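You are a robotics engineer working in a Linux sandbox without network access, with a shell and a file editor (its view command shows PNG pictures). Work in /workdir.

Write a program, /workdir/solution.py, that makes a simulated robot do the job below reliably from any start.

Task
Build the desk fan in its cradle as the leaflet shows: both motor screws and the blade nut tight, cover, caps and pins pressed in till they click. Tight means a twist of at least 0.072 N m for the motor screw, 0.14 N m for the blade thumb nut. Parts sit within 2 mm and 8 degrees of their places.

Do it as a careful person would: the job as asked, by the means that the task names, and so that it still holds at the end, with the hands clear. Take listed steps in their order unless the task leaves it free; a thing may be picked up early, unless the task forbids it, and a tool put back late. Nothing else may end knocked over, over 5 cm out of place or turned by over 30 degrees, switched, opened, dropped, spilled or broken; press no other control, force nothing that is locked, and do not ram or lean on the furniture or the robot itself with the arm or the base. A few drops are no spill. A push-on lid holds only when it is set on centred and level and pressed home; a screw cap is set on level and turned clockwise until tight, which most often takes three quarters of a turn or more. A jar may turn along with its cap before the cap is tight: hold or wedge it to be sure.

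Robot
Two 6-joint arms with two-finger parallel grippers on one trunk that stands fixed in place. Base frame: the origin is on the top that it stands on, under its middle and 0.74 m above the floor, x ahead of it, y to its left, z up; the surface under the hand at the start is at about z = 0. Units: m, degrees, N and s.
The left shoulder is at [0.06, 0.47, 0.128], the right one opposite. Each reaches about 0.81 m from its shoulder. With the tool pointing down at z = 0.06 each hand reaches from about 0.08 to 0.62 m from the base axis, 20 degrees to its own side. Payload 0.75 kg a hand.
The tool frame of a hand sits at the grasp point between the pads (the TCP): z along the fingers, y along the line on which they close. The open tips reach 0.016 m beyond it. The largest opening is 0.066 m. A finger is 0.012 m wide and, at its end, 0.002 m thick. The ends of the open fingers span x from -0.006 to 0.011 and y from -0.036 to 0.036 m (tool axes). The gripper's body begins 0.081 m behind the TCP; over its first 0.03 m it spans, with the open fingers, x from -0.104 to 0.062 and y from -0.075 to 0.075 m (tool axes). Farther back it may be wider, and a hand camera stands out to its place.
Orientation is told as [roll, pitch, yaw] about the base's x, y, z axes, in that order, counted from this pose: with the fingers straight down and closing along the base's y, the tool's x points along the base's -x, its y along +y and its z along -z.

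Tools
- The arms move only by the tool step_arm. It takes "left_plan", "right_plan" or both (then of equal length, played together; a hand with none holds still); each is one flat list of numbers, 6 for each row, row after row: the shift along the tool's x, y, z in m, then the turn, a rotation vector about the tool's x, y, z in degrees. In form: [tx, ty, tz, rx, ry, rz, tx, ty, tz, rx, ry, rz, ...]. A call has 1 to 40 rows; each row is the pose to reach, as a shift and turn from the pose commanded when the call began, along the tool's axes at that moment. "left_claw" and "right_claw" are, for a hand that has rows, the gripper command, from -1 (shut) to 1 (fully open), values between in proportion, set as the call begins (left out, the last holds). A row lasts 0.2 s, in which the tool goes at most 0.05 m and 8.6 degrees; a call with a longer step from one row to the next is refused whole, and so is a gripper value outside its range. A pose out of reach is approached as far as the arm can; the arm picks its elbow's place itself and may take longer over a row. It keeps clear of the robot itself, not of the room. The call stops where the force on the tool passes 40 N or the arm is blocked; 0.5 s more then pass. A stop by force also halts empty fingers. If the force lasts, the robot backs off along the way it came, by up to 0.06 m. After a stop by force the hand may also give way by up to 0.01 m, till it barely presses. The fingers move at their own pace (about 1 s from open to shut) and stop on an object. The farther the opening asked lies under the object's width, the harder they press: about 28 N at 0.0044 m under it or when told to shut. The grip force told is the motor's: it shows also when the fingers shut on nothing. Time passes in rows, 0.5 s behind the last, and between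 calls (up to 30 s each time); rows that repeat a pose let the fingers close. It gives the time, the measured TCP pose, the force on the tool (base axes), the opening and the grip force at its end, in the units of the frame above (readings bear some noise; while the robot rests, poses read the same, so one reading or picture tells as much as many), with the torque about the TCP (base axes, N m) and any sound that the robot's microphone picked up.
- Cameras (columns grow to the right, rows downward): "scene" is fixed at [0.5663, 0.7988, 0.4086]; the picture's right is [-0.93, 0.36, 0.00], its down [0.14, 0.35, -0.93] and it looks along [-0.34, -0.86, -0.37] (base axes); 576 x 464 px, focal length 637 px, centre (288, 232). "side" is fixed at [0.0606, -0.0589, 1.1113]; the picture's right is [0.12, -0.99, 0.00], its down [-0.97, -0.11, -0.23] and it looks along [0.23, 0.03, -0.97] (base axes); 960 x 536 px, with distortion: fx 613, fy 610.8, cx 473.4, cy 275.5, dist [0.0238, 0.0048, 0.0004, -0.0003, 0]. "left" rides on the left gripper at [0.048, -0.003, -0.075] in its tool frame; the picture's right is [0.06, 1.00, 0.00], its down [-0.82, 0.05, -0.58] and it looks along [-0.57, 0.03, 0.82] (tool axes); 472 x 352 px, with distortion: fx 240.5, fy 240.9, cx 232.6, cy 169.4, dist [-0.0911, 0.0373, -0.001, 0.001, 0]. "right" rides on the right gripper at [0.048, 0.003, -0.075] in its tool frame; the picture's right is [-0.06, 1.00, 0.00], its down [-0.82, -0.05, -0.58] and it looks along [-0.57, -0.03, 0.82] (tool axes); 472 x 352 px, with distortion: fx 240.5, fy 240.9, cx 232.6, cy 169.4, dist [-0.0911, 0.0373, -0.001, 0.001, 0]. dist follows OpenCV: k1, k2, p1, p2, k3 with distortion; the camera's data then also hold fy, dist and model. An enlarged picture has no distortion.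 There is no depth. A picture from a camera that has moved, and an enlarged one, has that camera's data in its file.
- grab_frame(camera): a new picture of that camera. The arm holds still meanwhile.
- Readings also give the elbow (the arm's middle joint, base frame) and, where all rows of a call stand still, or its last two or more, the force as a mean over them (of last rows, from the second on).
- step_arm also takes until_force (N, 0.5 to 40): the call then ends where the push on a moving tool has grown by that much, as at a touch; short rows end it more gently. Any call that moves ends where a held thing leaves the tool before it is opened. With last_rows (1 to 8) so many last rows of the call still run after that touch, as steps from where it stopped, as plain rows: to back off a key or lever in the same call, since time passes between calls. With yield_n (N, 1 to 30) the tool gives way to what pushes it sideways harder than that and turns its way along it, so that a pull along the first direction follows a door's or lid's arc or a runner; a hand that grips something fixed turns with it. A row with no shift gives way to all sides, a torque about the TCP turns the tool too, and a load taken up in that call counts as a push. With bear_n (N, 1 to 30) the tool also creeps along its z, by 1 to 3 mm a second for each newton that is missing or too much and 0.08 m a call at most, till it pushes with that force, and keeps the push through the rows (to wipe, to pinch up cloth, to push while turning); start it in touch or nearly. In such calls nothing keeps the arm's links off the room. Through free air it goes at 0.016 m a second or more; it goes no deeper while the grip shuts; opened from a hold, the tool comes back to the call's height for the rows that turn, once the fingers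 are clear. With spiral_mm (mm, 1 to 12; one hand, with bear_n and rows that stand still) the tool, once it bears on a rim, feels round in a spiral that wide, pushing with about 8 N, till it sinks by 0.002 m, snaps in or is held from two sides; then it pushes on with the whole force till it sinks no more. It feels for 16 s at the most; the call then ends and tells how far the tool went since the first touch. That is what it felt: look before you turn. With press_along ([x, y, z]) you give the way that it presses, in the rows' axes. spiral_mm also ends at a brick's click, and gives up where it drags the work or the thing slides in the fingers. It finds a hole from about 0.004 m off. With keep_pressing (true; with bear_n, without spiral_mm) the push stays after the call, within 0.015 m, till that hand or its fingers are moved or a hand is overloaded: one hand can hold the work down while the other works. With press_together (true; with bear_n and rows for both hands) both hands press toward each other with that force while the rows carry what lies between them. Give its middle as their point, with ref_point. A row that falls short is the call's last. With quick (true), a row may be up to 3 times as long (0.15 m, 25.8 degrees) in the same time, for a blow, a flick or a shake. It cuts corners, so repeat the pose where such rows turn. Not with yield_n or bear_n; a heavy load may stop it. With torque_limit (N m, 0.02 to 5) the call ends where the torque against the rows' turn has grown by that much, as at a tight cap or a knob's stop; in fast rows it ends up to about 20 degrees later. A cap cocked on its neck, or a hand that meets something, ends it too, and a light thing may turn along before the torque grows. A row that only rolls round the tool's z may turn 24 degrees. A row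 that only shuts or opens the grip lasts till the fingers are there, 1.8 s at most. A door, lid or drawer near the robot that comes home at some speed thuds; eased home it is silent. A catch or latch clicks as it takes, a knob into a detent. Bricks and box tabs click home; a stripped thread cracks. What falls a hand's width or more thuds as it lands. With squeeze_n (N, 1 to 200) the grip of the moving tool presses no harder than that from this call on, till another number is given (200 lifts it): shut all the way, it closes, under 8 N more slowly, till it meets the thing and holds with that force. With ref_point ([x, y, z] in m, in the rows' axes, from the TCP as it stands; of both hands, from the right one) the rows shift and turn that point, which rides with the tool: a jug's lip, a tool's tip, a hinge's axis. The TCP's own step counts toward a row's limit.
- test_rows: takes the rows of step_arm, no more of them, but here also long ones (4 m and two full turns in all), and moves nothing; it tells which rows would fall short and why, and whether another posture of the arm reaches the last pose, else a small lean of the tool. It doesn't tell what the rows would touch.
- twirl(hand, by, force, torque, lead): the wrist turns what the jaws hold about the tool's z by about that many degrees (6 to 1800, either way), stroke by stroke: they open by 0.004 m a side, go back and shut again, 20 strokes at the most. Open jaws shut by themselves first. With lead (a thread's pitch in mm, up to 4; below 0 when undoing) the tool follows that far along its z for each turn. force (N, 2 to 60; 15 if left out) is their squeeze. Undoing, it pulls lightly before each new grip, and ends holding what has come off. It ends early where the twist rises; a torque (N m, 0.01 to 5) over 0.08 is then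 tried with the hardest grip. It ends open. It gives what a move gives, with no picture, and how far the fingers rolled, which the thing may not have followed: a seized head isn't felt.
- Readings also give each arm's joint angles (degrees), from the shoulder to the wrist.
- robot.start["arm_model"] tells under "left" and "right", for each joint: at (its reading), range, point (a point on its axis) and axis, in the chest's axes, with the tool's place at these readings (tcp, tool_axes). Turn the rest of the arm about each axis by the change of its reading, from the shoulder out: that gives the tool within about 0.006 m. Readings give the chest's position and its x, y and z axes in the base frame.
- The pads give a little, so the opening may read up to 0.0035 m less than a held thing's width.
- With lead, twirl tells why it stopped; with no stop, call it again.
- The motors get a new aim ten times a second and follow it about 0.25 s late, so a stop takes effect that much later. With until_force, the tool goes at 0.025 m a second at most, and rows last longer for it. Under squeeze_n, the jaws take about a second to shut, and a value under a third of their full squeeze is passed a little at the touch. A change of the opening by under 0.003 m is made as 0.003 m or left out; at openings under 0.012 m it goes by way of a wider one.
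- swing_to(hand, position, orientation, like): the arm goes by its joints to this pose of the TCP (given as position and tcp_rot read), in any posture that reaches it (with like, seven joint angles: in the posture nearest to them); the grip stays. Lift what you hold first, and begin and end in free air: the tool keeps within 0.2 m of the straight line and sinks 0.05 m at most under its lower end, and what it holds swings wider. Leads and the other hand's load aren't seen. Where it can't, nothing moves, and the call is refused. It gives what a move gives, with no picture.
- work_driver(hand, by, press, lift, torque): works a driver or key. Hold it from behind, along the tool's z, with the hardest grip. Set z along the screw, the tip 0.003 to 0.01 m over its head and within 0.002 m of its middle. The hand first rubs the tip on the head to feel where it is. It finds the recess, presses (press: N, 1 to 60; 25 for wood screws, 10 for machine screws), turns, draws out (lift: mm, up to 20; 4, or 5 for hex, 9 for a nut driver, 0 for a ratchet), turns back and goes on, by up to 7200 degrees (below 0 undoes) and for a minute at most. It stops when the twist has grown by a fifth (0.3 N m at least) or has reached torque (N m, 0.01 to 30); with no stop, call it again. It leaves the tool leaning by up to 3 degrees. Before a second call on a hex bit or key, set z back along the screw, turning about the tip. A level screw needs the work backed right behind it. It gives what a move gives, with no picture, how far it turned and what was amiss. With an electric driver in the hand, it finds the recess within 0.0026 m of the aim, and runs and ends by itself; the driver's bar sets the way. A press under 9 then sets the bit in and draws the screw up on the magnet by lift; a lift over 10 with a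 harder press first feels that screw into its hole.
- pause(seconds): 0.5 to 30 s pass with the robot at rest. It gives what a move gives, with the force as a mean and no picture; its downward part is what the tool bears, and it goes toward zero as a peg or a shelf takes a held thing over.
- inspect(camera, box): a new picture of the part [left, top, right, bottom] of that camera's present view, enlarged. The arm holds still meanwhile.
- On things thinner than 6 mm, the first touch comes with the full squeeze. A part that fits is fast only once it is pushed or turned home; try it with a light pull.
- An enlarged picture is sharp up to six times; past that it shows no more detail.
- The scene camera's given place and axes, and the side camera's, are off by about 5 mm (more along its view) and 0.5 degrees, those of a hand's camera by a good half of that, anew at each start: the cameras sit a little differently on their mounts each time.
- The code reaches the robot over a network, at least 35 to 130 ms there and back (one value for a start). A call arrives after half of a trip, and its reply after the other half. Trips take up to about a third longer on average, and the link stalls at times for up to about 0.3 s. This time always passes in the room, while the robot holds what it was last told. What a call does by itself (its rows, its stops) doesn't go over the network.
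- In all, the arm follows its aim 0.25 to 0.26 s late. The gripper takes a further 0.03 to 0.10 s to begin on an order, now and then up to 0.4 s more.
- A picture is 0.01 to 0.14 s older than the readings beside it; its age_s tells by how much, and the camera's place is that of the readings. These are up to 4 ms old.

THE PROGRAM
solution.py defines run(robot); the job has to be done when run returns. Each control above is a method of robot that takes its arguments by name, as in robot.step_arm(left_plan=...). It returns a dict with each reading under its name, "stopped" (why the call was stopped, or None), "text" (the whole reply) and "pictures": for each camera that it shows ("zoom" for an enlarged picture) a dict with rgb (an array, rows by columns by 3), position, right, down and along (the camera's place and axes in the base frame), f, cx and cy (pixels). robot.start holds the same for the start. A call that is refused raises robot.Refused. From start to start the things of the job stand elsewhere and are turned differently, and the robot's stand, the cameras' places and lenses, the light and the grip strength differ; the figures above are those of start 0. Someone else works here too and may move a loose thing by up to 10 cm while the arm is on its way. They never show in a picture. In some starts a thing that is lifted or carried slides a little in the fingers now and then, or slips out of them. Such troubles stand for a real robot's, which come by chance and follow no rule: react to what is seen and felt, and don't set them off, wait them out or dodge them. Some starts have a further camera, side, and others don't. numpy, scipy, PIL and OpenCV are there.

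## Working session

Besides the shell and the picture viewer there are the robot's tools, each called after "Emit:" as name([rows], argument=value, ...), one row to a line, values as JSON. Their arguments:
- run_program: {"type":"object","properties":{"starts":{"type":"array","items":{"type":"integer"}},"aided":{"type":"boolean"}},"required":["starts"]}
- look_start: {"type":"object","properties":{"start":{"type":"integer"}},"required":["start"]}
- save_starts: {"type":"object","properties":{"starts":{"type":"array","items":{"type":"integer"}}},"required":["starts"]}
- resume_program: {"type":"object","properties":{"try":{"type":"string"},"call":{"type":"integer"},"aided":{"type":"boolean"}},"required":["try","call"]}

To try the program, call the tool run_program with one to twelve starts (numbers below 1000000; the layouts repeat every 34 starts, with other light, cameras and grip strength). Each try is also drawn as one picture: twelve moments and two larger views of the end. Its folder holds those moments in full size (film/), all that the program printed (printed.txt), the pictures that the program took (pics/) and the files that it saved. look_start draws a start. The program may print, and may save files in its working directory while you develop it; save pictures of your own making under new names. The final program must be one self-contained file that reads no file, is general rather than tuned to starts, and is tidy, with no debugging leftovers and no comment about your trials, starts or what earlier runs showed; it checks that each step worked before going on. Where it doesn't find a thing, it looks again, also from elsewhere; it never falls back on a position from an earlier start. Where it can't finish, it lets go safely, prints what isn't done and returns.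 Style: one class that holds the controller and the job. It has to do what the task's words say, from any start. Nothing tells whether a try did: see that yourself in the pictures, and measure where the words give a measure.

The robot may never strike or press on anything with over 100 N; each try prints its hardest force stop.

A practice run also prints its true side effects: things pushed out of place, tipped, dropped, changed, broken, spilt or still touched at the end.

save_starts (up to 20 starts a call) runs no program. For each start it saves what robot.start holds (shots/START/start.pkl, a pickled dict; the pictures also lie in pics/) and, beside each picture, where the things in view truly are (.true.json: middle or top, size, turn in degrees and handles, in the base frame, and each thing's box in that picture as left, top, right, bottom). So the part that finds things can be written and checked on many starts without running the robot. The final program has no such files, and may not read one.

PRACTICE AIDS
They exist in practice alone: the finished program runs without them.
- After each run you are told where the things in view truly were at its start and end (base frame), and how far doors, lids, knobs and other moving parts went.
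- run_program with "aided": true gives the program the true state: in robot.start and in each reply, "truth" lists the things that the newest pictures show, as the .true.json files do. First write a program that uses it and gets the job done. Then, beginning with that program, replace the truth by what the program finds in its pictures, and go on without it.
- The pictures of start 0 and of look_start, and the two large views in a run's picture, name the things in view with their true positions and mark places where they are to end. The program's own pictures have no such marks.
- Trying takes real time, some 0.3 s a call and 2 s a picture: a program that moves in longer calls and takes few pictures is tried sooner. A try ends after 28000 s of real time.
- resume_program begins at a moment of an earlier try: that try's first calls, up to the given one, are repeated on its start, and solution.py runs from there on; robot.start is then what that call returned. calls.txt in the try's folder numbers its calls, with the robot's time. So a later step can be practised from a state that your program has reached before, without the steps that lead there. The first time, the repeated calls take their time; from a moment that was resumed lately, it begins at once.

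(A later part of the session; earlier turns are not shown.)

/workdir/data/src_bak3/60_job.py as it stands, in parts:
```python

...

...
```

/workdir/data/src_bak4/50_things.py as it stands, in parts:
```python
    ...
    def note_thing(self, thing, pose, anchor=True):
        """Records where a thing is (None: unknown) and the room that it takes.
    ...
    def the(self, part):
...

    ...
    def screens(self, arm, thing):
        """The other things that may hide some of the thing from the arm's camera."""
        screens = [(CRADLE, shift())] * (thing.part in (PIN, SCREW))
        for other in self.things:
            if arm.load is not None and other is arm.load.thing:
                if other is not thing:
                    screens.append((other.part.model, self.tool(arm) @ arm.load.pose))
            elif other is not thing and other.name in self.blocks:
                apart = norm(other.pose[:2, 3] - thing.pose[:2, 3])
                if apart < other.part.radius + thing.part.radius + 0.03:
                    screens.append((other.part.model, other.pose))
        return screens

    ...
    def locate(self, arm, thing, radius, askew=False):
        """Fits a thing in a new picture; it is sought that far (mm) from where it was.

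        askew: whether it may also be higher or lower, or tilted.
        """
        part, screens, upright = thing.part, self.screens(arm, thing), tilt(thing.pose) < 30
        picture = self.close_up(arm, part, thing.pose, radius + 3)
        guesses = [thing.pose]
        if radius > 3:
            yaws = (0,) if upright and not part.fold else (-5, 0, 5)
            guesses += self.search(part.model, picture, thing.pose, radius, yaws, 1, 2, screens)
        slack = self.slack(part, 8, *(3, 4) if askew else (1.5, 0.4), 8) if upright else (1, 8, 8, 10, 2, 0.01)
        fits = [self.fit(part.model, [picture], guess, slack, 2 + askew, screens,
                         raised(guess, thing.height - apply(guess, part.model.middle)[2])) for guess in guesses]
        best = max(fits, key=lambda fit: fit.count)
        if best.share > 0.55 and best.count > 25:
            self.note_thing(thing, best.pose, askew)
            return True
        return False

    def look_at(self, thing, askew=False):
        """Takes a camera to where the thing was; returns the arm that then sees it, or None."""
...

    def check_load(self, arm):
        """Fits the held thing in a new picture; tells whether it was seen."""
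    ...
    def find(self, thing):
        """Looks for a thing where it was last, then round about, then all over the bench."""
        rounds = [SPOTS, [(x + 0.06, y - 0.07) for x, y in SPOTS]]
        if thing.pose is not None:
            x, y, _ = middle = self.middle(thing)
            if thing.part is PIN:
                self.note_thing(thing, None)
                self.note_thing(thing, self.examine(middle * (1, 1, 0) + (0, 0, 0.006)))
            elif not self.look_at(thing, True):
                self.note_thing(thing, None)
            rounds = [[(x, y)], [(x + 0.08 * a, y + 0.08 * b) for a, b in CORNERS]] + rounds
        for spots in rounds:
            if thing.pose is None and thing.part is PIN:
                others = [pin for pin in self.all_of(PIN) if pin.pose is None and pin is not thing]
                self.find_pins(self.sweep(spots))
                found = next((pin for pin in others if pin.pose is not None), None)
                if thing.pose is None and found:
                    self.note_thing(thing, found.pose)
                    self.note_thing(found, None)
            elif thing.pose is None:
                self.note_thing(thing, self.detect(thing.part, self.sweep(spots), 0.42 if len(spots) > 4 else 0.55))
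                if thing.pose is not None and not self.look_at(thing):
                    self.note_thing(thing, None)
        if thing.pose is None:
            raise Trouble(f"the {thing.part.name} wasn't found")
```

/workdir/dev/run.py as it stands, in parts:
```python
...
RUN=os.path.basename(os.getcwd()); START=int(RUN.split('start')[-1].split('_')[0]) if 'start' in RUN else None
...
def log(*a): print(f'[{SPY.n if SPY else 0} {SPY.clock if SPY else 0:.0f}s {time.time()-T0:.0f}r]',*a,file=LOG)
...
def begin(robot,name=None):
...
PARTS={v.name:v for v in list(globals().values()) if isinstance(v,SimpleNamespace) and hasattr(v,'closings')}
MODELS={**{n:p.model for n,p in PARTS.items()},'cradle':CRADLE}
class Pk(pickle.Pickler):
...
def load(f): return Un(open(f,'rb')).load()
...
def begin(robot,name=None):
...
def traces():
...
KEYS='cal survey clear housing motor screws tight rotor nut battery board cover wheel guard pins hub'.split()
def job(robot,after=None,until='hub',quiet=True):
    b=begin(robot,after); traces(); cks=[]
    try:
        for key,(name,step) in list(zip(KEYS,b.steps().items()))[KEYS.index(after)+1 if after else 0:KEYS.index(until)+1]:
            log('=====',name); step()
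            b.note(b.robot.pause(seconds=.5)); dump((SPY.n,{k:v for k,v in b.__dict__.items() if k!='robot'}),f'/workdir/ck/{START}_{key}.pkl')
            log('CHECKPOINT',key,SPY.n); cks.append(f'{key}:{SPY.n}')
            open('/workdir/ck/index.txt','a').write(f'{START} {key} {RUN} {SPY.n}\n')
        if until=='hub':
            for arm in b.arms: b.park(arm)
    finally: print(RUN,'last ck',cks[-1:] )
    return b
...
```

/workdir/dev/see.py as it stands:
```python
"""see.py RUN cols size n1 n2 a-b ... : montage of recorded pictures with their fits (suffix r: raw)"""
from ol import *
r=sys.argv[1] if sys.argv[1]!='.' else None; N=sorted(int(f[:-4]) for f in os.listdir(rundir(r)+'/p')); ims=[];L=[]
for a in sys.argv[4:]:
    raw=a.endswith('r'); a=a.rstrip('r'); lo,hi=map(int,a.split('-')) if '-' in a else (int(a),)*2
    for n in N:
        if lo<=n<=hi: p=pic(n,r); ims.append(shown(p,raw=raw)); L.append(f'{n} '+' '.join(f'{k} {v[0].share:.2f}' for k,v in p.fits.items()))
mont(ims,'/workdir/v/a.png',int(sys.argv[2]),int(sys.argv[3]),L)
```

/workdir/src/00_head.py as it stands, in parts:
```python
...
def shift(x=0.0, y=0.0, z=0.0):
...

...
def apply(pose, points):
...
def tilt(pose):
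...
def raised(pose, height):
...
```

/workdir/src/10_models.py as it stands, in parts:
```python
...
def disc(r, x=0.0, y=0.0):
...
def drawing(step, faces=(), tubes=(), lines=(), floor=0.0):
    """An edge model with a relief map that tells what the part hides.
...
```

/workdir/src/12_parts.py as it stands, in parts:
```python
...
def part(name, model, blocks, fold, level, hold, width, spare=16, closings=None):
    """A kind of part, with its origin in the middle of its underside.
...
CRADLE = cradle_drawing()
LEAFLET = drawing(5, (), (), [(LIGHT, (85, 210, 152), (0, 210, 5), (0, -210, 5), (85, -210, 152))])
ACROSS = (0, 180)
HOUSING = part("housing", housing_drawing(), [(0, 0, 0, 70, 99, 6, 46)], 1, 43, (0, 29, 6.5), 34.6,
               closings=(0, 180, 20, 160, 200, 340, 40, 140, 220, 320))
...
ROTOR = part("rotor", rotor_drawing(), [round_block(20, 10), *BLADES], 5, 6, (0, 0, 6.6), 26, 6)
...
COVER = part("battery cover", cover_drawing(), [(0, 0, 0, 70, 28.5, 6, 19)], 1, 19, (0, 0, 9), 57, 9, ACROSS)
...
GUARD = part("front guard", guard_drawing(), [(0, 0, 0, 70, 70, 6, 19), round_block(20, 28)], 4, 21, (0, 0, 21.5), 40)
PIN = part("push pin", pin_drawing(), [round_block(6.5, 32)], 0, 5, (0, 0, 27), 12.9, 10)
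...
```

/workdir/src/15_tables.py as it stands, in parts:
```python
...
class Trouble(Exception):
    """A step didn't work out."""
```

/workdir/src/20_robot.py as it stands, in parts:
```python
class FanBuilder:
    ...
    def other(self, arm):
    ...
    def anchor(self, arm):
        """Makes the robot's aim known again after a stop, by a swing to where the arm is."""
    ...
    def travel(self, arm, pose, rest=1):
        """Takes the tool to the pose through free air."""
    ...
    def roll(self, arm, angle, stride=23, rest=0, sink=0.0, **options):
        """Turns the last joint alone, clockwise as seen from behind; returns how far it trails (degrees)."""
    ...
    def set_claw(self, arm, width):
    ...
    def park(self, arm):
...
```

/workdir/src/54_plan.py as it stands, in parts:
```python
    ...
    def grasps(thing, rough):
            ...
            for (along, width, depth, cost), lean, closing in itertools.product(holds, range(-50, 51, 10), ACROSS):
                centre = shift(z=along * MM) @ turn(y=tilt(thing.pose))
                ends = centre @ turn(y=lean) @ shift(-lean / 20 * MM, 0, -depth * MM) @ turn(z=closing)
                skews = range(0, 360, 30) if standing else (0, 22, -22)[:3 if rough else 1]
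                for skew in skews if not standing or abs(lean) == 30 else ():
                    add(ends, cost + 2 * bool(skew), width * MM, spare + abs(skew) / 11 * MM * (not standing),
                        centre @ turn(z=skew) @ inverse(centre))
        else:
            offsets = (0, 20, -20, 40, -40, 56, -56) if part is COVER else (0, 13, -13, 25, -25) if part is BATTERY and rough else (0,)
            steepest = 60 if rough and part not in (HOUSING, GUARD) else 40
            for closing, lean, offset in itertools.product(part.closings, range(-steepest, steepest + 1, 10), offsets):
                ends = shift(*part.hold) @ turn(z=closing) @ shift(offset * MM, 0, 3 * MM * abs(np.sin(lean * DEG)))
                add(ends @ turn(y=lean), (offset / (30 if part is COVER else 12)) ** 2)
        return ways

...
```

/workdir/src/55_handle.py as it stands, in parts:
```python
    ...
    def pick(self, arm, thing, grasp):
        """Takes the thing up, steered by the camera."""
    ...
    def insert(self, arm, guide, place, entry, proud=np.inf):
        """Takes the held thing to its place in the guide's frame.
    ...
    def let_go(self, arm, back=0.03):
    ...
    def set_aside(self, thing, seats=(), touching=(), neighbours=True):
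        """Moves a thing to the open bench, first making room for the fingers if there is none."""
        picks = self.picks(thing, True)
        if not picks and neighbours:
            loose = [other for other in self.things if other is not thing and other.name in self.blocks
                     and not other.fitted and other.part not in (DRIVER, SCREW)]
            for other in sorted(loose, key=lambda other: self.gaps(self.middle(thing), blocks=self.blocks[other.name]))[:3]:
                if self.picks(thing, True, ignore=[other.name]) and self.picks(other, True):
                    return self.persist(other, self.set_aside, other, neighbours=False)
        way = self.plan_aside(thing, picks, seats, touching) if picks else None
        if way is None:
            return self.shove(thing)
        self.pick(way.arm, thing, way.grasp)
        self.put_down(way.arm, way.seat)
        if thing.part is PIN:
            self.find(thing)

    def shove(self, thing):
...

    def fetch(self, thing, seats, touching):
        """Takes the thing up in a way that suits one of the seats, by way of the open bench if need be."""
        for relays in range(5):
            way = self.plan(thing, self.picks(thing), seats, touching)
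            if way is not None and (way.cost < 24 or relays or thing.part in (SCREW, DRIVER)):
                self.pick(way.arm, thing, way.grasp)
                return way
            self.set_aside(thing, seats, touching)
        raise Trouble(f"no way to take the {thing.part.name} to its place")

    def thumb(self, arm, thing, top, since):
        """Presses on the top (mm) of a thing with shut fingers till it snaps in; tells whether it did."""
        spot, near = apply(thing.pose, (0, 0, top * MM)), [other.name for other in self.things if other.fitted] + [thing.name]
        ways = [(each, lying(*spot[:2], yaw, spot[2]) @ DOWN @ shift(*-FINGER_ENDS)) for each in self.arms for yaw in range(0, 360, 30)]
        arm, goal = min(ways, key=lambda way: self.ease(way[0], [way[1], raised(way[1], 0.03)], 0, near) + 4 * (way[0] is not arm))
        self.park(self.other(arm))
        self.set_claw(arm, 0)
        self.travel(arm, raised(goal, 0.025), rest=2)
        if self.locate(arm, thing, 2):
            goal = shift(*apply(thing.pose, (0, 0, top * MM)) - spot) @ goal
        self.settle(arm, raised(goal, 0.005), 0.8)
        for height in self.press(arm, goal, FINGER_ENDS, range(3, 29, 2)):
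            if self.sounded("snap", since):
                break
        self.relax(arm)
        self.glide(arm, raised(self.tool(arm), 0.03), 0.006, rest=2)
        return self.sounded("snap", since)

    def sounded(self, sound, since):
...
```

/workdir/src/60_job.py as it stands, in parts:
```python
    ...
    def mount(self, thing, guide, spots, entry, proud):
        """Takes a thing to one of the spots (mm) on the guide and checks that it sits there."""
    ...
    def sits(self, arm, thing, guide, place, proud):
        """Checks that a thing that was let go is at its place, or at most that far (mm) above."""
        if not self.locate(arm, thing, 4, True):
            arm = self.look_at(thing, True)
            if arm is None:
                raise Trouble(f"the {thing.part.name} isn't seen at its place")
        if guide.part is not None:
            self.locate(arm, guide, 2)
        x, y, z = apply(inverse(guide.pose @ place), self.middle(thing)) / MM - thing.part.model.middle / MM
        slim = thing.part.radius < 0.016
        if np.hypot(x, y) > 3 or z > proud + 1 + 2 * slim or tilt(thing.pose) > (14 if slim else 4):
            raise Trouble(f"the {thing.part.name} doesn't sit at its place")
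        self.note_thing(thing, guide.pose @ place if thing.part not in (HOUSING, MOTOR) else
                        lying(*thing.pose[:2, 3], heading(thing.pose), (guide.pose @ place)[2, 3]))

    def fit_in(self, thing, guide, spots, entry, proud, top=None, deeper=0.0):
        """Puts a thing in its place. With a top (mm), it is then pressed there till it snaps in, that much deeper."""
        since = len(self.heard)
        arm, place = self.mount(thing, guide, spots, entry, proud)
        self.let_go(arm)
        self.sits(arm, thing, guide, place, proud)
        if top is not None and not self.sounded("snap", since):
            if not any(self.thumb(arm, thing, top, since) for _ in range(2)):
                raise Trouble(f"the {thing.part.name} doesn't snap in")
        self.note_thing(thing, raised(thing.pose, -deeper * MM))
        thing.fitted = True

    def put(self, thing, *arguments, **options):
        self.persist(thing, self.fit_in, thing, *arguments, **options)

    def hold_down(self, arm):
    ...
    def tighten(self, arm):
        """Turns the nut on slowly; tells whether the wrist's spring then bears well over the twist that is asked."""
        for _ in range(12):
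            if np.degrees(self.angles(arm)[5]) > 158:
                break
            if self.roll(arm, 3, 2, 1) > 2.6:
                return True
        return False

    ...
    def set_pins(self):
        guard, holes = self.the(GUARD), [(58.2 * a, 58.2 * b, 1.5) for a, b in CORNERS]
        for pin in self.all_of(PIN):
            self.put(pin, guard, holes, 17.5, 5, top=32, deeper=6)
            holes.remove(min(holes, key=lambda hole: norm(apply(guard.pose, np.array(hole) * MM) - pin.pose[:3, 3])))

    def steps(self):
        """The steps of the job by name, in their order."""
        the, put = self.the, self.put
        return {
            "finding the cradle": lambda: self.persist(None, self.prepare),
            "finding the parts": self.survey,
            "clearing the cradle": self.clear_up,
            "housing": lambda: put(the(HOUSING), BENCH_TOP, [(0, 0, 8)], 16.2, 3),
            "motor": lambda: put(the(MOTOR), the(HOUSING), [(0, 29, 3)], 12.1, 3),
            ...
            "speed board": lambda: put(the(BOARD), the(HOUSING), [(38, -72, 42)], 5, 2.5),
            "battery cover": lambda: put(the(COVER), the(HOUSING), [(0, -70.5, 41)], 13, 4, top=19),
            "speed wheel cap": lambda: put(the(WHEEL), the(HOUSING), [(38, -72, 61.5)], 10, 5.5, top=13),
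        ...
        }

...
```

View /workdir/v/a.png

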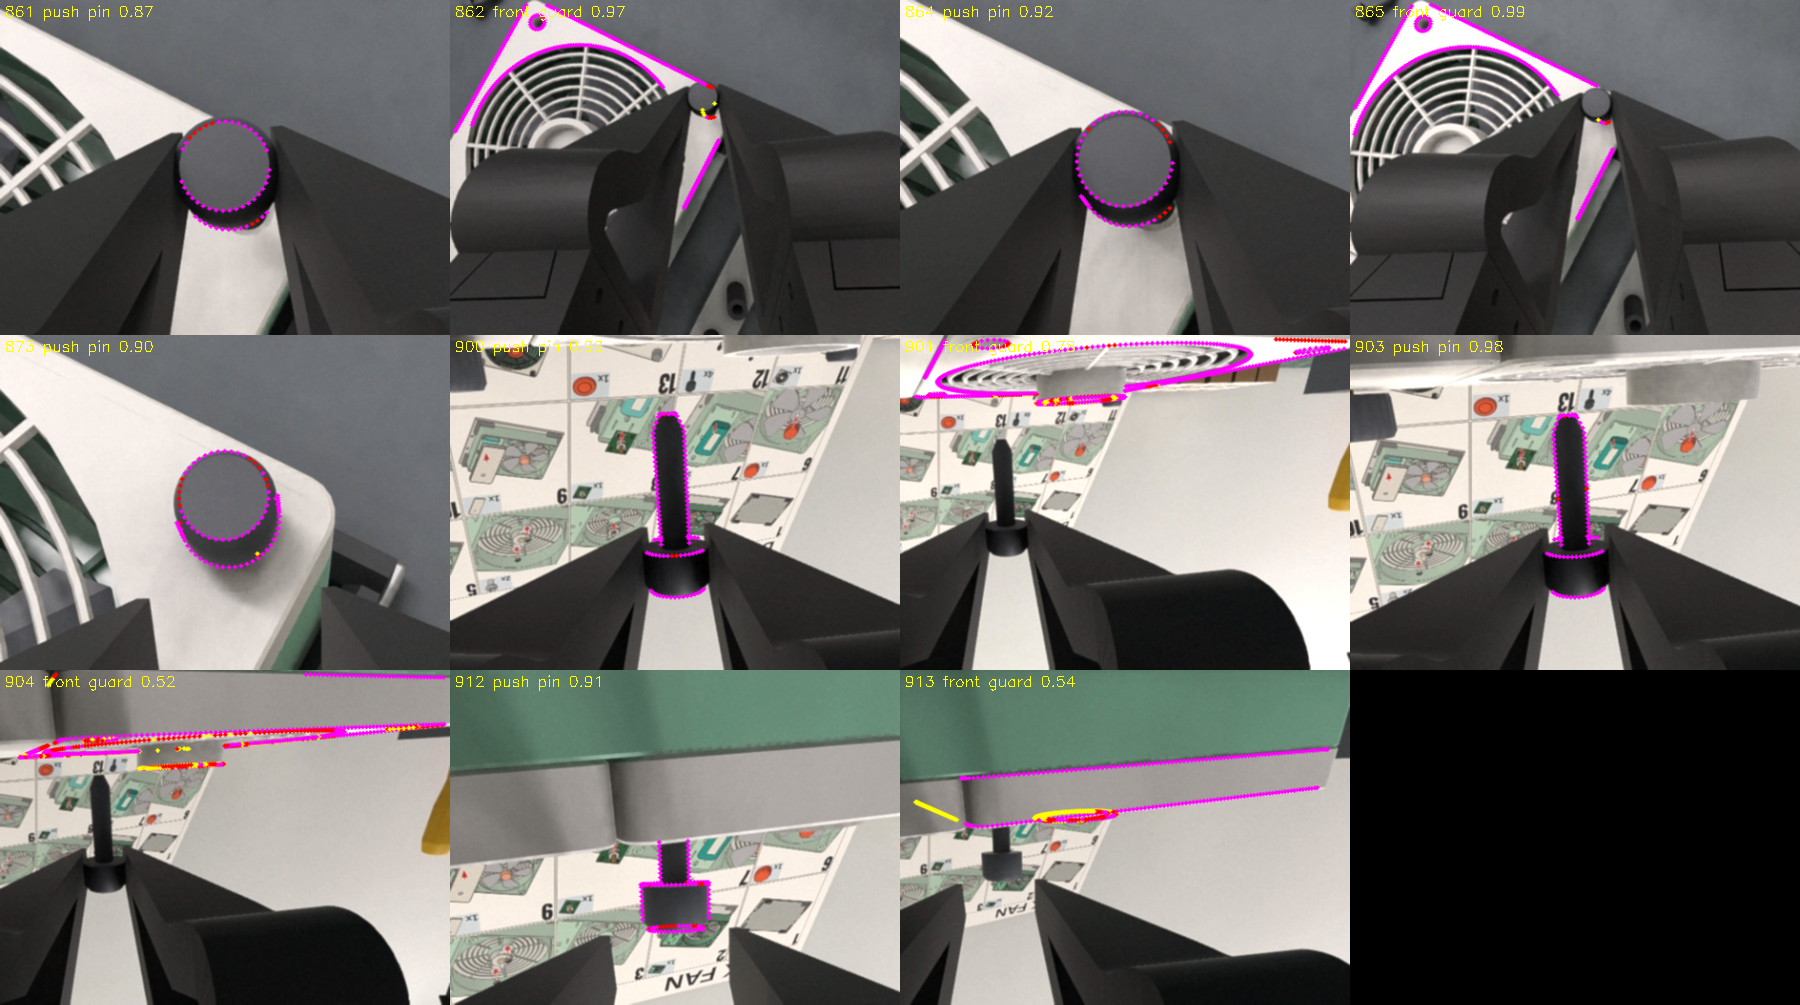

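```bash
cd /workdir; python3 - <<'E'
def sub(f,a,b,n=1):
    s=open(f).read(); assert s.count(a)>=1,(f,a); open(f,'w').write(s.replace(a,b) if n==0 else s.replace(a,b,n))
open('dev/ed.py','w').write('''def sub(f,a,b,n=1):
    f='/workdir/'+f if not f.startswith('/') else f
    s=open(f).read(); assert s.count(a)>=1,(f,a); assert n==0 or s.count(a)==n,(f,a,s.count(a)); open(f,'w').write(s.replace(a,b))
def between(f,a,b,new):
    f='/workdir/'+f; s=open(f).read(); i=s.index(a); j=s.index(b,i+1) if b else len(s); open(f,'w').write(s[:i]+new+s[j:])
''')
sub('src/60_job.py','if self.roll(arm, 3, 2, 1) > 2.6:','if self.roll(arm, 2, 2, 1) > 1.6:')
sub('src/60_job.py','for _ in range(12):\n            if np.degrees','for _ in range(20):\n            if np.degrees')
sub('src/12_parts.py','ACROSS = (0, 180)','WHIRL = drawing(5, [(10, LIGHT, disc(61))])\nACROSS = (0, 180)')
sub('src/50_things.py','screens.append((other.part.model, other.pose))','screens.append((WHIRL if other.part is ROTOR and other.fitted else other.part.model, other.pose))')
sub('src/50_things.py','''        slack = self.slack(part, 8, *(3, 4) if askew else (1.5, 0.4), 8) if upright else (1, 8, 8, 10, 2, 0.01)
''','''        free = 8 if radius > 3 else 2
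        slack = self.slack(part, free, *(3, 4) if askew else (1.5, 0.4), free) if upright else (1, 8, 8, 10, 2, 0.01)
''')
sub('src/50_things.py','if best.share > 0.55 and best.count > 25:','if best.share > 0.55 and best.count > (80 if thing.fitted else 25):')
sub('src/50_things.py','''            if thing.part is PIN:
                self.note_thing(thing, None)
                self.note_thing(thing, self.examine''','''            if thing.part is PIN and (tilt(thing.pose) > 30 or not self.look_at(thing, True)):
                self.note_thing(thing, None)
                self.note_thing(thing, self.examine''')
sub('src/50_things.py','elif not self.look_at(thing, True):','elif thing.part is not PIN and not self.look_at(thing, True):')
sub('src/55_handle.py','''                if guide.part is not None:
                    self.locate(arm, guide, 2)
''','''                if guide.part is not None and load.part not in (COVER, GUARD, PIN):
                    self.locate(arm, guide, 2)
''')
sub('src/55_handle.py','''    def fetch(self, thing, seats, touching):
        """Takes the thing up in a way that suits one of the seats, by way of the open bench if need be."""
''','''    def fetch(self, thing, seats, touching):
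        """Takes the thing up in a way that suits one of the seats, by way of the open bench if need be.

        A thing that will hide the housing is fetched only after a look at that from where the hand will be.
        """
''')
sub('src/55_handle.py','''                self.pick(way.arm, thing, way.grasp)
                return way
''','''                if thing.part in (COVER, GUARD):
                    self.park(self.other(way.arm))
                    self.set_claw(way.arm, way.grasp.opening)
                    self.travel(way.arm, raised(way.seat @ way.grasp.held, 0.04), rest=2)
                    self.locate(way.arm, self.the(HOUSING), 4)
                self.pick(way.arm, thing, way.grasp)
                return way
''')
sub('src/55_handle.py','''        if self.locate(arm, thing, 2):
            goal = shift(*apply(thing.pose, (0, 0, top * MM)) - spot) @ goal
''','')
s=open('src/60_job.py').read()
i=s.index('    def fit_in'); j=s.index('    def put(')
s=s[:i]+'''    def fit_in(self, thing, guide, spots, entry, proud, top=None, deeper=0.0):
        """Puts a thing in its place. With a top (mm), it is then pressed there till it snaps in, that much deeper."""
        since = len(self.heard)
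        arm, place = self.mount(thing, guide, spots, entry, proud)
        self.let_go(arm)
        if top is None:
            self.sits(arm, thing, guide, place, proud)
        else:
            self.note_thing(thing, guide.pose @ place)
            if not self.sounded("snap", since) and not self.thumb(arm, thing, top, since):
                raise Trouble(f"the {thing.part.name} doesn't snap in")
            self.note_thing(thing, raised(thing.pose, -deeper * MM))
        thing.fitted = True

'''+s[j:]
s=s.replace("(58.2 * a, 58.2 * b, 1.5)","(58.2 * a, 58.2 * b, 4)").replace("17.5, 5, top=32, deeper=6","15, 6, top=32, deeper=8")
open('src/60_job.py','w').write(s)
sub('dev/run.py',"def job(robot,after=None,until='hub',quiet=True):\n    b=begin(robot,after); traces(); cks=[]\n","""class Abort(Exception): pass
def job(robot,after=None,until='hub',limit=2,prep=None):
    b=begin(robot,after); traces(); cks=[]; count=[0]; rec=FanBuilder.recover
    def rec2(s):
        count[0]+=1
        if count[0]>limit: raise Abort()
        return rec(s)
    FanBuilder.recover=rec2
    if prep: prep(b)
""")
sub('dev/run.py',"    finally: print(RUN,'last ck',cks[-1:] )","    except Abort: print('ABORT')\n    finally: print(RUN,'last ck',cks[-1:] )")
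sub('dev/run.py',"'cradle':CRADLE}","'cradle':CRADLE,'whirl':WHIRL}")
E
cat > dev/lq <<'E'
#!/bin/bash
# quiet log: lq [run-prefix] [lines]
d=$(ls -d /workdir/runs/${1}* | tail -1)
grep -v "^ *[~^]*$\|locate.* True share 0.[789]\|locate.*True share 1\|check_load.*share 0.[789]\|check_load.*share 1\|settle 0\|CHECKPOINT\|detect .* \[\| roll \|press \[-\?0...\?\]\|anchor.*False\|STOPPED\|heard" $d/log.txt | tail -${2:-150} | cut -c1-150
E
chmod +x dev/lq
cat > solution.py <<'E'
import sys; sys.path.insert(0,'/workdir/dev')
from run import *
import run as R
@guarded
def run(robot):
    job(robot,'board')
E
```

```text
(no output)
```

Emit:
resume_program(try="061_start5", call=674)

```text
start 5: the program ran to its end; ended at 1493 s after 369 calls; force stops 0; side effects: none; picture: runs/062_start5/film.png
truly, at the start (base frame, m): desk fan housing middle [0.185, 0.204, 0.024], turned 61.0 degrees; eared motor middle [0.203, -0.015, 0.023], turned 95.0 degrees; fan rotor middle [0.533, -0.358, 0.005], turned 110.0 degrees; battery pack middle [0.549, 0.274, 0.009], turned 50.0 degrees; speed board middle [0.397, -0.226, 0.014], turned -54.0 degrees; front guard middle [0.136, -0.197, 0.014], turned -141.0 degrees; motor screw middle [0.45, 0.055, 0.03], turned 0.0 degrees; motor screw middle [0.45, 0.015, 0.03], turned 0.0 degrees; push pin middle [0.272, -0.04, 0.013], turned -72.0 degrees; push pin middle [0.318, -0.262, 0.005], turned -94.0 degrees; push pin middle [0.453, -0.278, 0.005], turned 177.0 degrees; push pin middle [0.327, -0.295, 0.005], turned -84.0 degrees; blade thumb nut middle [0.446, 0.133, 0.007], turned 83.0 degrees; battery cover middle [0.208, -0.532, 0.01], turned -120.0 degrees; speed wheel cap middle [0.359, -0.491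, 0.007], turned -148.0 degrees; hub cap middle [0.348, -0.405, 0.005], turned -113.0 degrees
truly, at the end (base frame, m): desk fan housing middle [0.317, -0.045, 0.032], turned 0.0 degrees; eared motor middle [0.317, -0.017, 0.034], turned 180.0 degrees; fan rotor middle [0.316, -0.018, 0.043], turned 76.0 degrees; battery pack middle [0.287, -0.118, 0.055], turned 0.0 degrees; speed board middle [0.354, -0.118, 0.064], turned 180.0 degrees; front guard middle [0.317, -0.016, 0.063], turned 180.0 degrees; motor screw middle [0.343, -0.016, 0.028], turned 169.0 degrees; push pin middle [0.259, 0.042, 0.06], turned -30.0 degrees; push pin middle [0.375, -0.074, 0.06], turned -150.0 degrees; push pin middle [0.259, -0.074, 0.061], turned 113.0 degrees; push pin middle [0.375, 0.042, 0.061], turned -157.0 degrees; blade thumb nut middle [0.317, -0.017, 0.055], turned 118.0 degrees; battery cover middle [0.317, -0.116, 0.059], turned 0.0 degrees; speed wheel cap middle [0.354, -0.118, 0.075], turned -147.0 degrees; hub cap middle [0.317, -0.016, 0.077], turned -113.0 degrees; electric cross screwdriver middle [0.311, 0.379, 0.159], turned -1.0 degrees
1080 s: the battery cover doesn't snap in
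062_start5 last ck ['hub:1042']
```

```bash
cd /workdir; dev/lq
```

```text
[674 999s 110r] ===== battery cover
[678 1009s 114r] >> pick battery cover 3 right  lean 10 at [-107.71 -487.96   -0.04]
[688 1022s 119r] >> insert battery cover [ -0.45 -71.26  49.36  -0.05  -0.1   -0.06]
[706 1044s 131r] lower 3.3
[727 1077s 148r] press [3.8, 3.5, 3.5, 3.5, 3.4, 3.4, 3.4, 3.5, 3.5, 3.5, 3.5, 3.4, 3.4]
[729 1080s 149r] thumb battery cover 3 False
[729 1080s 149r] TROUBLE the battery cover doesn't snap in
[729 1080s 149r] >> recover
[729 1080s 149r] >> find battery cover 3
[734 1087s 152r] >> pick battery cover 3 right  lean 1 at [ -0.74 -70.87  49.54]
[747 1100s 158r] >> insert battery cover [  0.15 -71.07  48.65   0.26  -0.03   0.17]
[757 1110s 163r] lower 1.4
[774 1132s 172r] press [3.4, 2.6, 2.6, 2.5, 2.5, 1.3]
[776 1135s 174r] thumb battery cover 3 True
[777 1136s 174r] ===== speed wheel cap
[777 1136s 174r] >> pick speed wheel cap 10 right  lean 0 at [  43.74 -445.62   -0.19]
[787 1148s 179r] >> insert speed wheel cap [ 38.15 -72.56  69.16   0.26  -0.03   0.17]
[803 1164s 189r] lower -1.1
[814 1178s 195r] press [3.0, 0.9, -0.2]
[816 1181s 196r] thumb speed wheel cap 10 True
[817 1182s 196r] ===== front guard
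[820 1185s 198r] >> pick front guard 2 right  lean 0 at [-181.21 -152.71    0.03]
[831 1198s 203r] >> insert front guard [-0.52 28.75 49.27  0.18 -0.26  0.18]
[843 1213s 213r] lower 0.2
[848 1217s 217r] locate housing 1 False share 0.00 n 0 moved [0.   0.   0.18 0.   0.   0.  ]
[849 1218s 217r] ===== push pins
[849 1218s 218r] >> pick push pin 13 right  lean 40 at [  26.21 -248.6     2.22]
[862 1234s 223r] >> insert push pin [ 57.48  87.12  53.71   0.3   -0.14 -59.82]
[877 1253s 242r] settle 1.48
[880 1258s 247r] lower 1.2
[891 1277s 256r] press [0.2, -1.6, -1.7, -8.2]
[893 1280s 258r] thumb push pin 13 True
[893 1280s 258r] >> pick push pin 14 right  lean 0 at [ 136.71 -248.8     2.22]
[907 1296s 264r] >> insert push pin [ -58.55  -29.64   52.83    0.41    0.18 -159.82]
[915 1312s 277r] lower 0.6
[927 1332s 289r] press [2.1, 0.1, -0.5, -0.6, -2.8, -6.0]
[929 1336s 291r] thumb push pin 14 True
[929 1336s 291r] >> pick push pin 15 left  lean 20 at [-162.31  103.08    2.22]
[941 1352s 297r] >> insert push pin [-58.92  86.76  53.18   0.02  -0.33  60.18]
[949 1365s 308r] lower 0.3
[961 1385s 320r] press [2.4, -0.7, -1.1, -1.5, -4.7, -8.4]
[963 1388s 323r] thumb push pin 15 True
[963 1388s 323r] >> pick push pin 16 right  lean 40 at [  16.81 -217.81    2.22]
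[977 1406s 330r] >> insert push pin [ 57.85 -29.27  53.35   0.3   -0.14 -59.82]
[986 1420s 344r] lower 2.4
[1004 1444s 356r] press [3.0, -0.3, -0.8, -0.8, -5.4, -7.7]
[1006 1448s 358r] thumb push pin 16 True
[1007 1449s 358r] ===== hub cap
[1007 1449s 358r] >> pick hub cap 8 right  lean 0 at [  32.31 -359.85    0.06]
[1020 1464s 364r] >> insert hub cap [-0.63 28.68 74.27  0.18 -0.26  0.18]
[1028 1473s 371r] lower 0.0
[1039 1487s 380r] press [3.8, -0.7, -1.8]
[1041 1490s 381r] thumb hub cap 8 True
```

```bash
cd /workdir; grep "^\[\(6[7-9][0-9]\|7[0-7][0-9]\) " runs/062_start5/log.txt | cut -c1-150; cd dev; python3 see.py . 4 450 677 689-775; ls ../runs/062_start5/film
```

```text
[674 999s 110r] ===== battery cover
[678 1009s 114r] locate housing 1 True share 0.88 n 449 moved [ 0.06 -0.32  0.3  -0.06 -0.48 -0.01]
[678 1009s 114r] >> pick battery cover 3 right  lean 10 at [-107.71 -487.96   -0.04]
[681 1014s 116r] locate battery cover 3 True share 1.00 n 142 moved [-0.7  -0.61 -0.26 -0.1  -0.11 -0.11]
[683 1016s 117r] locate battery cover 3 True share 1.00 n 140 moved [-0.08  0.47  0.03 -0.08 -0.11 -0.01]
[684 1017s 117r] settle 0.84
[685 1019s 118r] settle 0.66
[688 1022s 119r] check_load battery cover w 0.0559 share 1.00 n 107 moved [ 0.4  -0.25  0.12 -0.23 -0.29 -0.18]
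[688 1022s 119r] >> insert battery cover [ -0.45 -71.26  49.36  -0.05  -0.1   -0.06]
[690 1028s 123r] check_load battery cover w 0.0559 share 0.92 n 99 moved [ 0.28 -0.24  0.15 -0.14 -0.44 -0.37]
[692 1029s 124r] check_load battery cover w 0.0559 share 0.98 n 105 moved [ 0.39 -0.27  0.13 -0.4  -0.1  -0.22]
[703 1040s 128r] settle 0.92
[706 1044s 131r] lower 3.3
[714 1059s 136r] settle 0.78
[727 1077s 148r] press [3.8, 3.5, 3.5, 3.5, 3.4, 3.4, 3.4, 3.5, 3.5, 3.5, 3.5, 3.4, 3.4]
[729 1080s 149r] thumb battery cover 3 False
[729 1080s 149r] TROUBLE the battery cover doesn't snap in
[729 1080s 149r] >> recover
[729 1080s 149r] >> find battery cover 3
[731 1083s 151r] locate battery cover 3 True share 1.00 n 154 moved [-0.3   0.39  0.18 -0.27 -0.3  -0.15]
[734 1087s 152r] locate housing 1 True share 0.80 n 218 moved [ 0.27  0.4  -0.03  0.31  0.07  0.23]
[734 1087s 152r] >> pick battery cover 3 right  lean 1 at [ -0.74 -70.87  49.54]
[737 1090s 154r] locate battery cover 3 True share 0.99 n 209 moved [ 0.72 -0.28  0.38  0.1   0.17 -0.04]
[739 1092s 154r] locate battery cover 3 True share 0.97 n 204 moved [-0.1   0.15  0.95  0.02  0.16 -0.04]
[740 1092s 155r] settle 0.51
[744 1097s 156r] settle 0.80
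[747 1100s 158r] check_load battery cover w 0.0559 share 0.94 n 187 moved [ 0.26  0.09 -0.38  0.01 -0.05  0.29]
[747 1100s 158r] >> insert battery cover [  0.15 -71.07  48.65   0.26  -0.03   0.17]
[749 1102s 159r] check_load battery cover w 0.0559 share 0.91 n 167 moved [ 0.29  0.06 -0.36 -0.14 -0.11  0.32]
[751 1103s 160r] check_load battery cover w 0.0559 share 0.93 n 171 moved [ 0.16  0.11 -0.29  0.2  -0.09  0.29]
[754 1107s 161r] settle 0.13
[757 1110s 163r] lower 1.4
[768 1123s 167r] settle 0.77
[774 1132s 172r] TEXT heard: snap
[774 1132s 172r] press [3.4, 2.6, 2.6, 2.5, 2.5, 1.3]
[776 1135s 174r] thumb battery cover 3 True
[777 1136s 174r] CHECKPOINT cover 777
[777 1136s 174r] ===== speed wheel cap
[777 1136s 174r] >> pick speed wheel cap 10 right  lean 0 at [  43.74 -445.62   -0.19]
00_756s.png
01_798s.png
02_886s.png
03_933s.png
04_983s.png
05_1035s.png
06_1148s.png
07_1208s.png
08_1273s.png
09_1344s.png
10_1490s.png
11_1493s.png
```

View /workdir/v/a.png

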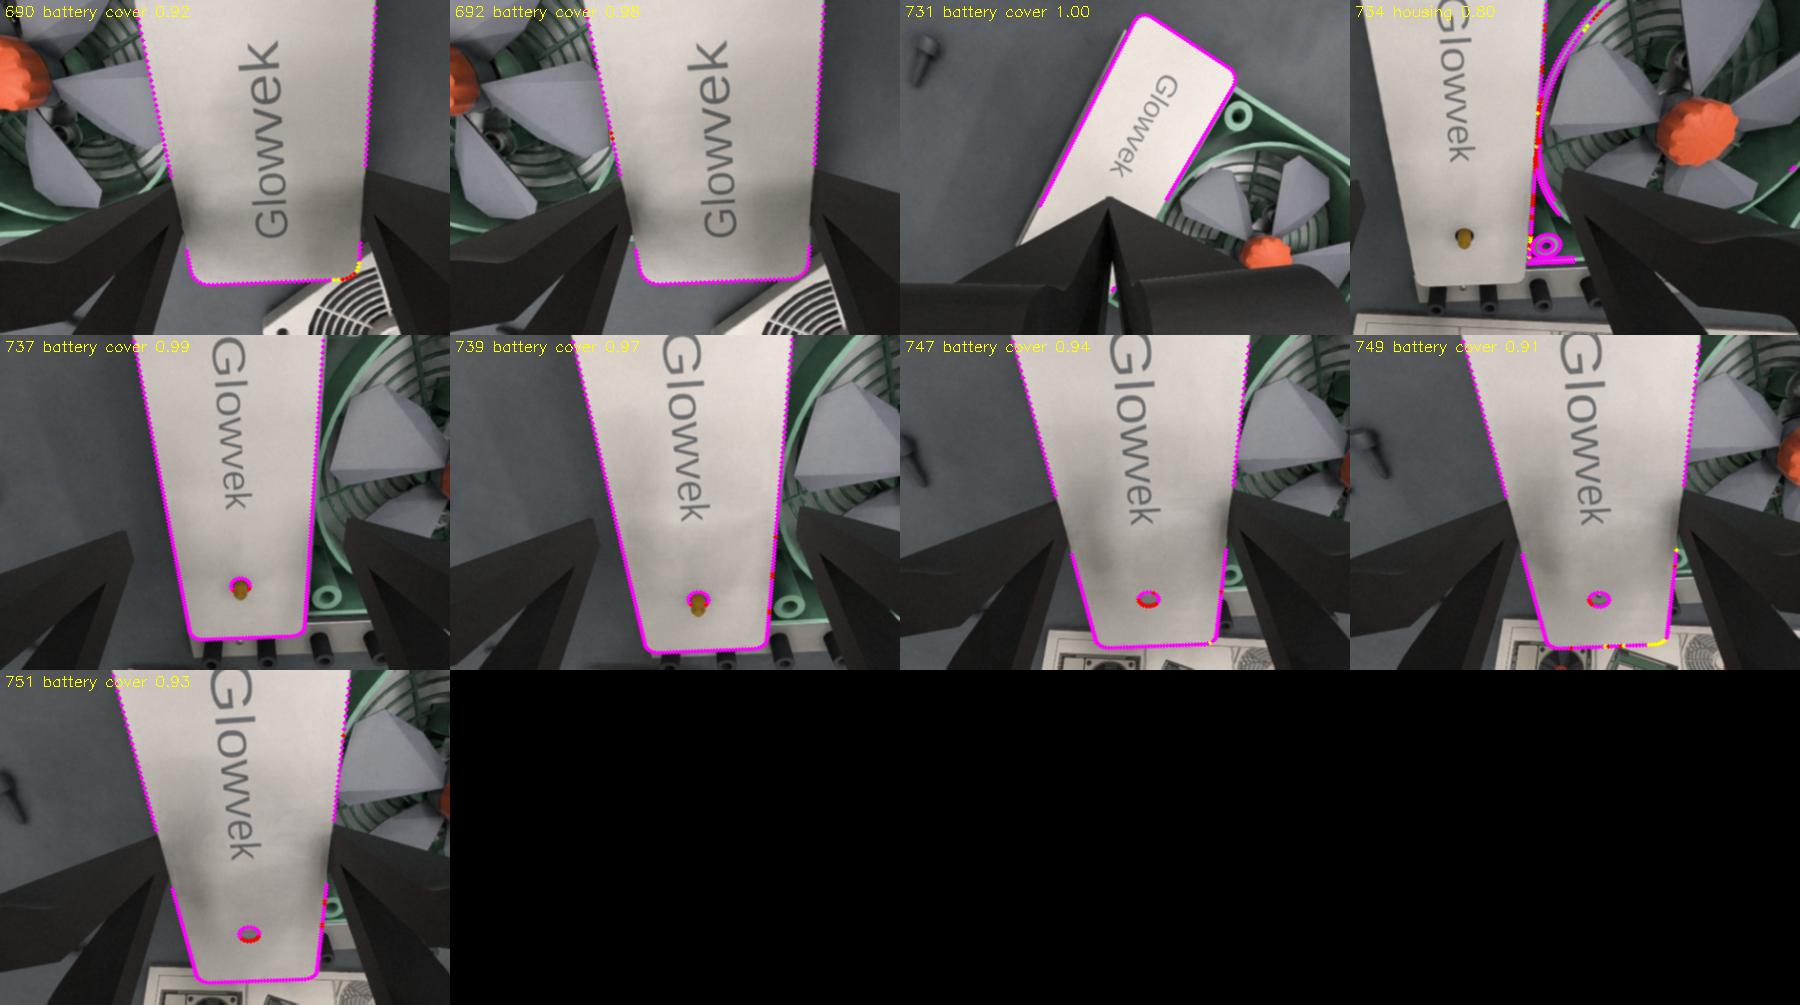

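```bash
cd /workdir
cd dev; python3 - <<'E'
from ed import *
sub('src/54_plan.py','''offsets = (0, 20, -20, 40, -40, 56, -56) if part is COVER else (0, 13, -13, 25, -25) if part is BATTERY and rough else (0,)''',
'''offsets = {COVER.name: (0, 20, -20, 40, -40, 56, -56), BATTERY.name: (0, 13, -13, 25, -25)}.get(part.name, (0,))
            offsets = offsets if rough else offsets[:3 if part is COVER else 1]''')
sub('src/54_plan.py','(offset / (30 if part is COVER else 12)) ** 2','abs(offset) / 8')
sub('src/60_job.py','13, 4, top=19','13, 2.4, top=19')
E
cd ..; cat > solution.py <<'E'
import sys; sys.path.insert(0,'/workdir/dev')
from run import *
import run as R
@guarded
def run(robot):
    job(robot,limit=4)
E
```

```text
(no output)
```

Emit:
run_program(starts=[7,10,21])

```text
start 7: the program ran to its end; ended at 1717 s after 1202 calls; force stops 0; side effects: none; picture: runs/063_start7/film.png
truly, at the start (base frame, m): desk fan housing middle [0.124, 0.182, 0.024], turned 119.0 degrees; eared motor middle [0.558, 0.288, 0.023], turned 123.0 degrees; fan rotor middle [0.535, -0.413, 0.005], turned -104.0 degrees; battery pack middle [0.388, 0.213, 0.009], turned -7.0 degrees; speed board middle [0.366, -0.286, 0.014], turned 156.0 degrees; front guard middle [0.197, -0.253, 0.014], turned 180.0 degrees; motor screw middle [0.45, 0.055, 0.03], turned 0.0 degrees; push pin middle [0.334, 0.169, 0.005], turned -44.0 degrees; push pin middle [0.5, -0.32, 0.005], turned 47.0 degrees; push pin middle [0.405, 0.155, 0.005], turned 95.0 degrees; push pin middle [0.403, -0.385, 0.016], turned -125.0 degrees; blade thumb nut middle [0.32, 0.252, 0.007], turned -161.0 degrees; battery cover middle [0.265, -0.422, 0.01], turned 147.0 degrees; speed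 wheel cap middle [0.319, -0.542, 0.007], turned 106.0 degrees; hub cap middle [0.407, -0.386, 0.005], turned -126.0 degrees; electric cross screwdriver middle [0.312, 0.379, 0.159], turned 0.0 degrees
truly, at the end (base frame, m): desk fan housing middle [0.317, -0.045, 0.032], turned 0.0 degrees; eared motor middle [0.317, -0.015, 0.034], turned 0.0 degrees; fan rotor middle [0.317, -0.014, 0.043], turned -53.0 degrees; battery pack middle [0.289, -0.116, 0.055], turned 180.0 degrees; speed board middle [0.355, -0.117, 0.064], turned 0.0 degrees; front guard middle [0.317, -0.016, 0.063], turned -180.0 degrees; motor screw middle [0.343, -0.016, 0.028], turned -145.0 degrees; push pin middle [0.259, 0.042, 0.06], turned 103.0 degrees; push pin middle [0.259, -0.074, 0.06], turned -139.0 degrees; push pin middle [0.375, -0.074, 0.06], turned -177.0 degrees; push pin middle [0.375, 0.042, 0.06], turned -10.0 degrees; blade thumb nut middle [0.317, -0.015, 0.055], turned 57.0 degrees; battery cover middle [0.318, -0.115, 0.059], turned 0.0 degrees; speed wheel cap middle [0.355, -0.117, 0.075], turned 107.0 degrees; hub cap middle [0.317, -0.016, 0.077], turned -127.0 degrees; electric cross screwdriver middle [0.31, 0.38, 0.159], turned 0.0 degrees
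truly, parts that move: way bar (green end pushed in: it drives in; red: o slides from -5 (shut) to 5 (open) mm: 5 at the start, 5 to 5 on the way, 5 at the end; electric cross screwdriver shaft turns from 0 (shut) to 360 (open) degrees: 0 at the start, -4935.8 to 0 on the way, -4935.8 at the end
063_start7 last ck ['hub:1201']

start 10: the program ran to its end; ended at 1699 s after 1138 calls; force stops 0; side effects: df pin is still touched; picture: runs/063_start10/film.png
truly, at the start (base frame, m): desk fan housing middle [0.111, 0.178, 0.024], turned 55.0 degrees; eared motor middle [0.297, 0.148, 0.023], turned 138.0 degrees; fan rotor middle [0.567, -0.328, 0.005], turned 7.0 degrees; battery pack middle [0.492, 0.356, 0.009], turned 68.0 degrees; speed board middle [0.445, -0.206, 0.014], turned 27.0 degrees; front guard middle [0.249, -0.258, 0.014], turned 151.0 degrees; motor screw middle [0.45, 0.055, 0.03], turned 0.0 degrees; push pin middle [0.276, -0.092, 0.013], turned -21.0 degrees; push pin middle [0.453, -0.124, 0.011], turned 138.0 degrees; push pin middle [0.482, -0.378, 0.005], turned -120.0 degrees; push pin middle [0.388, -0.19, 0.005], turned 133.0 degrees; blade thumb nut middle [0.397, 0.255, 0.007], turned 118.0 degrees; battery cover middle [0.306, -0.412, 0.01], turned -4.0 degrees; speed wheel cap middle [0.437, -0.565, 0.007], turned -23.0 degrees; hub cap middle [0.188, -0.44, 0.005], turned 81.0 degrees; electric cross screwdriver middle [0.314, 0.383, 0.159], turned -9.0 degrees
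truly, at the end (base frame, m): desk fan housing middle [0.316, -0.045, 0.032], turned 0.0 degrees; eared motor middle [0.316, -0.016, 0.034], turned -1.0 degrees; fan rotor middle [0.317, -0.015, 0.043], turned -110.0 degrees; battery pack middle [0.287, -0.118, 0.055], turned 0.0 degrees; speed board middle [0.354, -0.117, 0.064], turned 0.0 degrees; front guard middle [0.316, -0.017, 0.063], turned 90.0 degrees; motor screw middle [0.342, -0.016, 0.028], turned -159.0 degrees; push pin middle [0.176, -0.003, 0.005], turned -90.0 degrees; push pin middle [0.453, -0.124, 0.011], turned 138.0 degrees; push pin middle [0.482, -0.378, 0.005], turned -120.0 degrees; push pin middle [0.397, -0.181, 0.011], turned 124.0 degrees; blade thumb nut middle [0.316, -0.016, 0.055], turned 157.0 degrees; battery cover middle [0.316, -0.116, 0.059], turned 0.0 degrees; speed wheel cap middle [0.354, -0.117, 0.075], turned 96.0 degrees; hub cap middle [0.188, -0.44, 0.005], turned 81.0 degrees; electric cross screwdriver middle [0.31, 0.38, 0.159], turned -1.0 degrees
truly, parts that move: way bar (green end pushed in: it drives in; red: o slides from -5 (shut) to 5 (open) mm: 5 at the start, 5 to 5 on the way, 5 at the end; electric cross screwdriver shaft turns from 0 (shut) to 360 (open) degrees: -0 at the start, -8034.5 to -0 on the way, -8034.5 at the end
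447 s: the fingers can't get at the push pin
489 s: the fingers can't get at the push pin
901 s: the fingers missed the motor screw
1684 s: out of the right arm's reach
1698 s: out of the right arm's reach
ABORT
063_start10 last ck ['guard:1118']

start 21: the program ran to its end; ended at 574 s after 368 calls; force stops 0; side effects: none; picture: runs/063_start21/film.png
truly, at the start (base frame, m): desk fan housing middle [0.149, 0.233, 0.024], turned -81.0 degrees; eared motor middle [0.483, 0.202, 0.023], turned 179.0 degrees; fan rotor middle [0.51, -0.417, 0.005], turned 157.0 degrees; battery pack middle [0.552, 0.329, 0.009], turned -9.0 degrees; speed board middle [0.322, -0.554, 0.014], turned 82.0 degrees; front guard middle [0.294, -0.256, 0.014], turned -93.0 degrees; motor screw middle [0.45, 0.055, 0.03], turned 0.0 degrees; motor screw middle [0.45, 0.015, 0.03], turned 0.0 degrees; push pin middle [0.458, -0.28, 0.005], turned 144.0 degrees; push pin middle [0.44, 0.144, 0.005], turned 153.0 degrees; push pin middle [0.377, 0.028, 0.013], turned -164.0 degrees; push pin middle [0.419, 0.027, 0.016], turned 116.0 degrees; blade thumb nut middle [0.342, 0.142, 0.007], turned -166.0 degrees; battery cover middle [0.302, -0.411, 0.01], turned 9.0 degrees; speed wheel cap middle [0.142, -0.34, 0.007], turned -87.0 degrees; hub cap middle [0.21, -0.493, 0.005], turned -158.0 degrees
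truly, at the end (base frame, m): desk fan housing middle [0.316, -0.044, 0.032], turned 0.0 degrees; eared motor middle [0.316, -0.015, 0.034], turned 180.0 degrees; fan rotor middle [0.51, -0.417, 0.005], turned 157.0 degrees; battery pack middle [0.552, 0.329, 0.009], turned -9.0 degrees; speed board middle [0.322, -0.554, 0.014], turned 82.0 degrees; front guard middle [0.294, -0.256, 0.014], turned -93.0 degrees; motor screw middle [0.291, -0.015, 0.032], turned -180.0 degrees; motor screw middle [0.45, 0.015, 0.03], turned 0.0 degrees; push pin middle [0.458, -0.28, 0.005], turned 144.0 degrees; push pin middle [0.44, 0.144, 0.005], turned 153.0 degrees; push pin middle [0.184, 0.001, 0.005], turned -52.0 degrees; push pin middle [0.419, 0.027, 0.016], turned 116.0 degrees; blade thumb nut middle [0.342, 0.142, 0.007], turned -166.0 degrees; battery cover middle [0.302, -0.411, 0.01], turned 9.0 degrees; speed wheel cap middle [0.142, -0.34, 0.007], turned -87.0 degrees; hub cap middle [0.21, -0.493, 0.005], turned -158.0 degrees
459 s: the motor isn't where it was
554 s: the motor screw doesn't sit at its place
565 s: the fingers can't get at the motor screw
570 s: the fingers can't get at the motor screw
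574 s: the fingers can't get at the motor screw
ABORT
063_start21 last ck ['motor:318']
```

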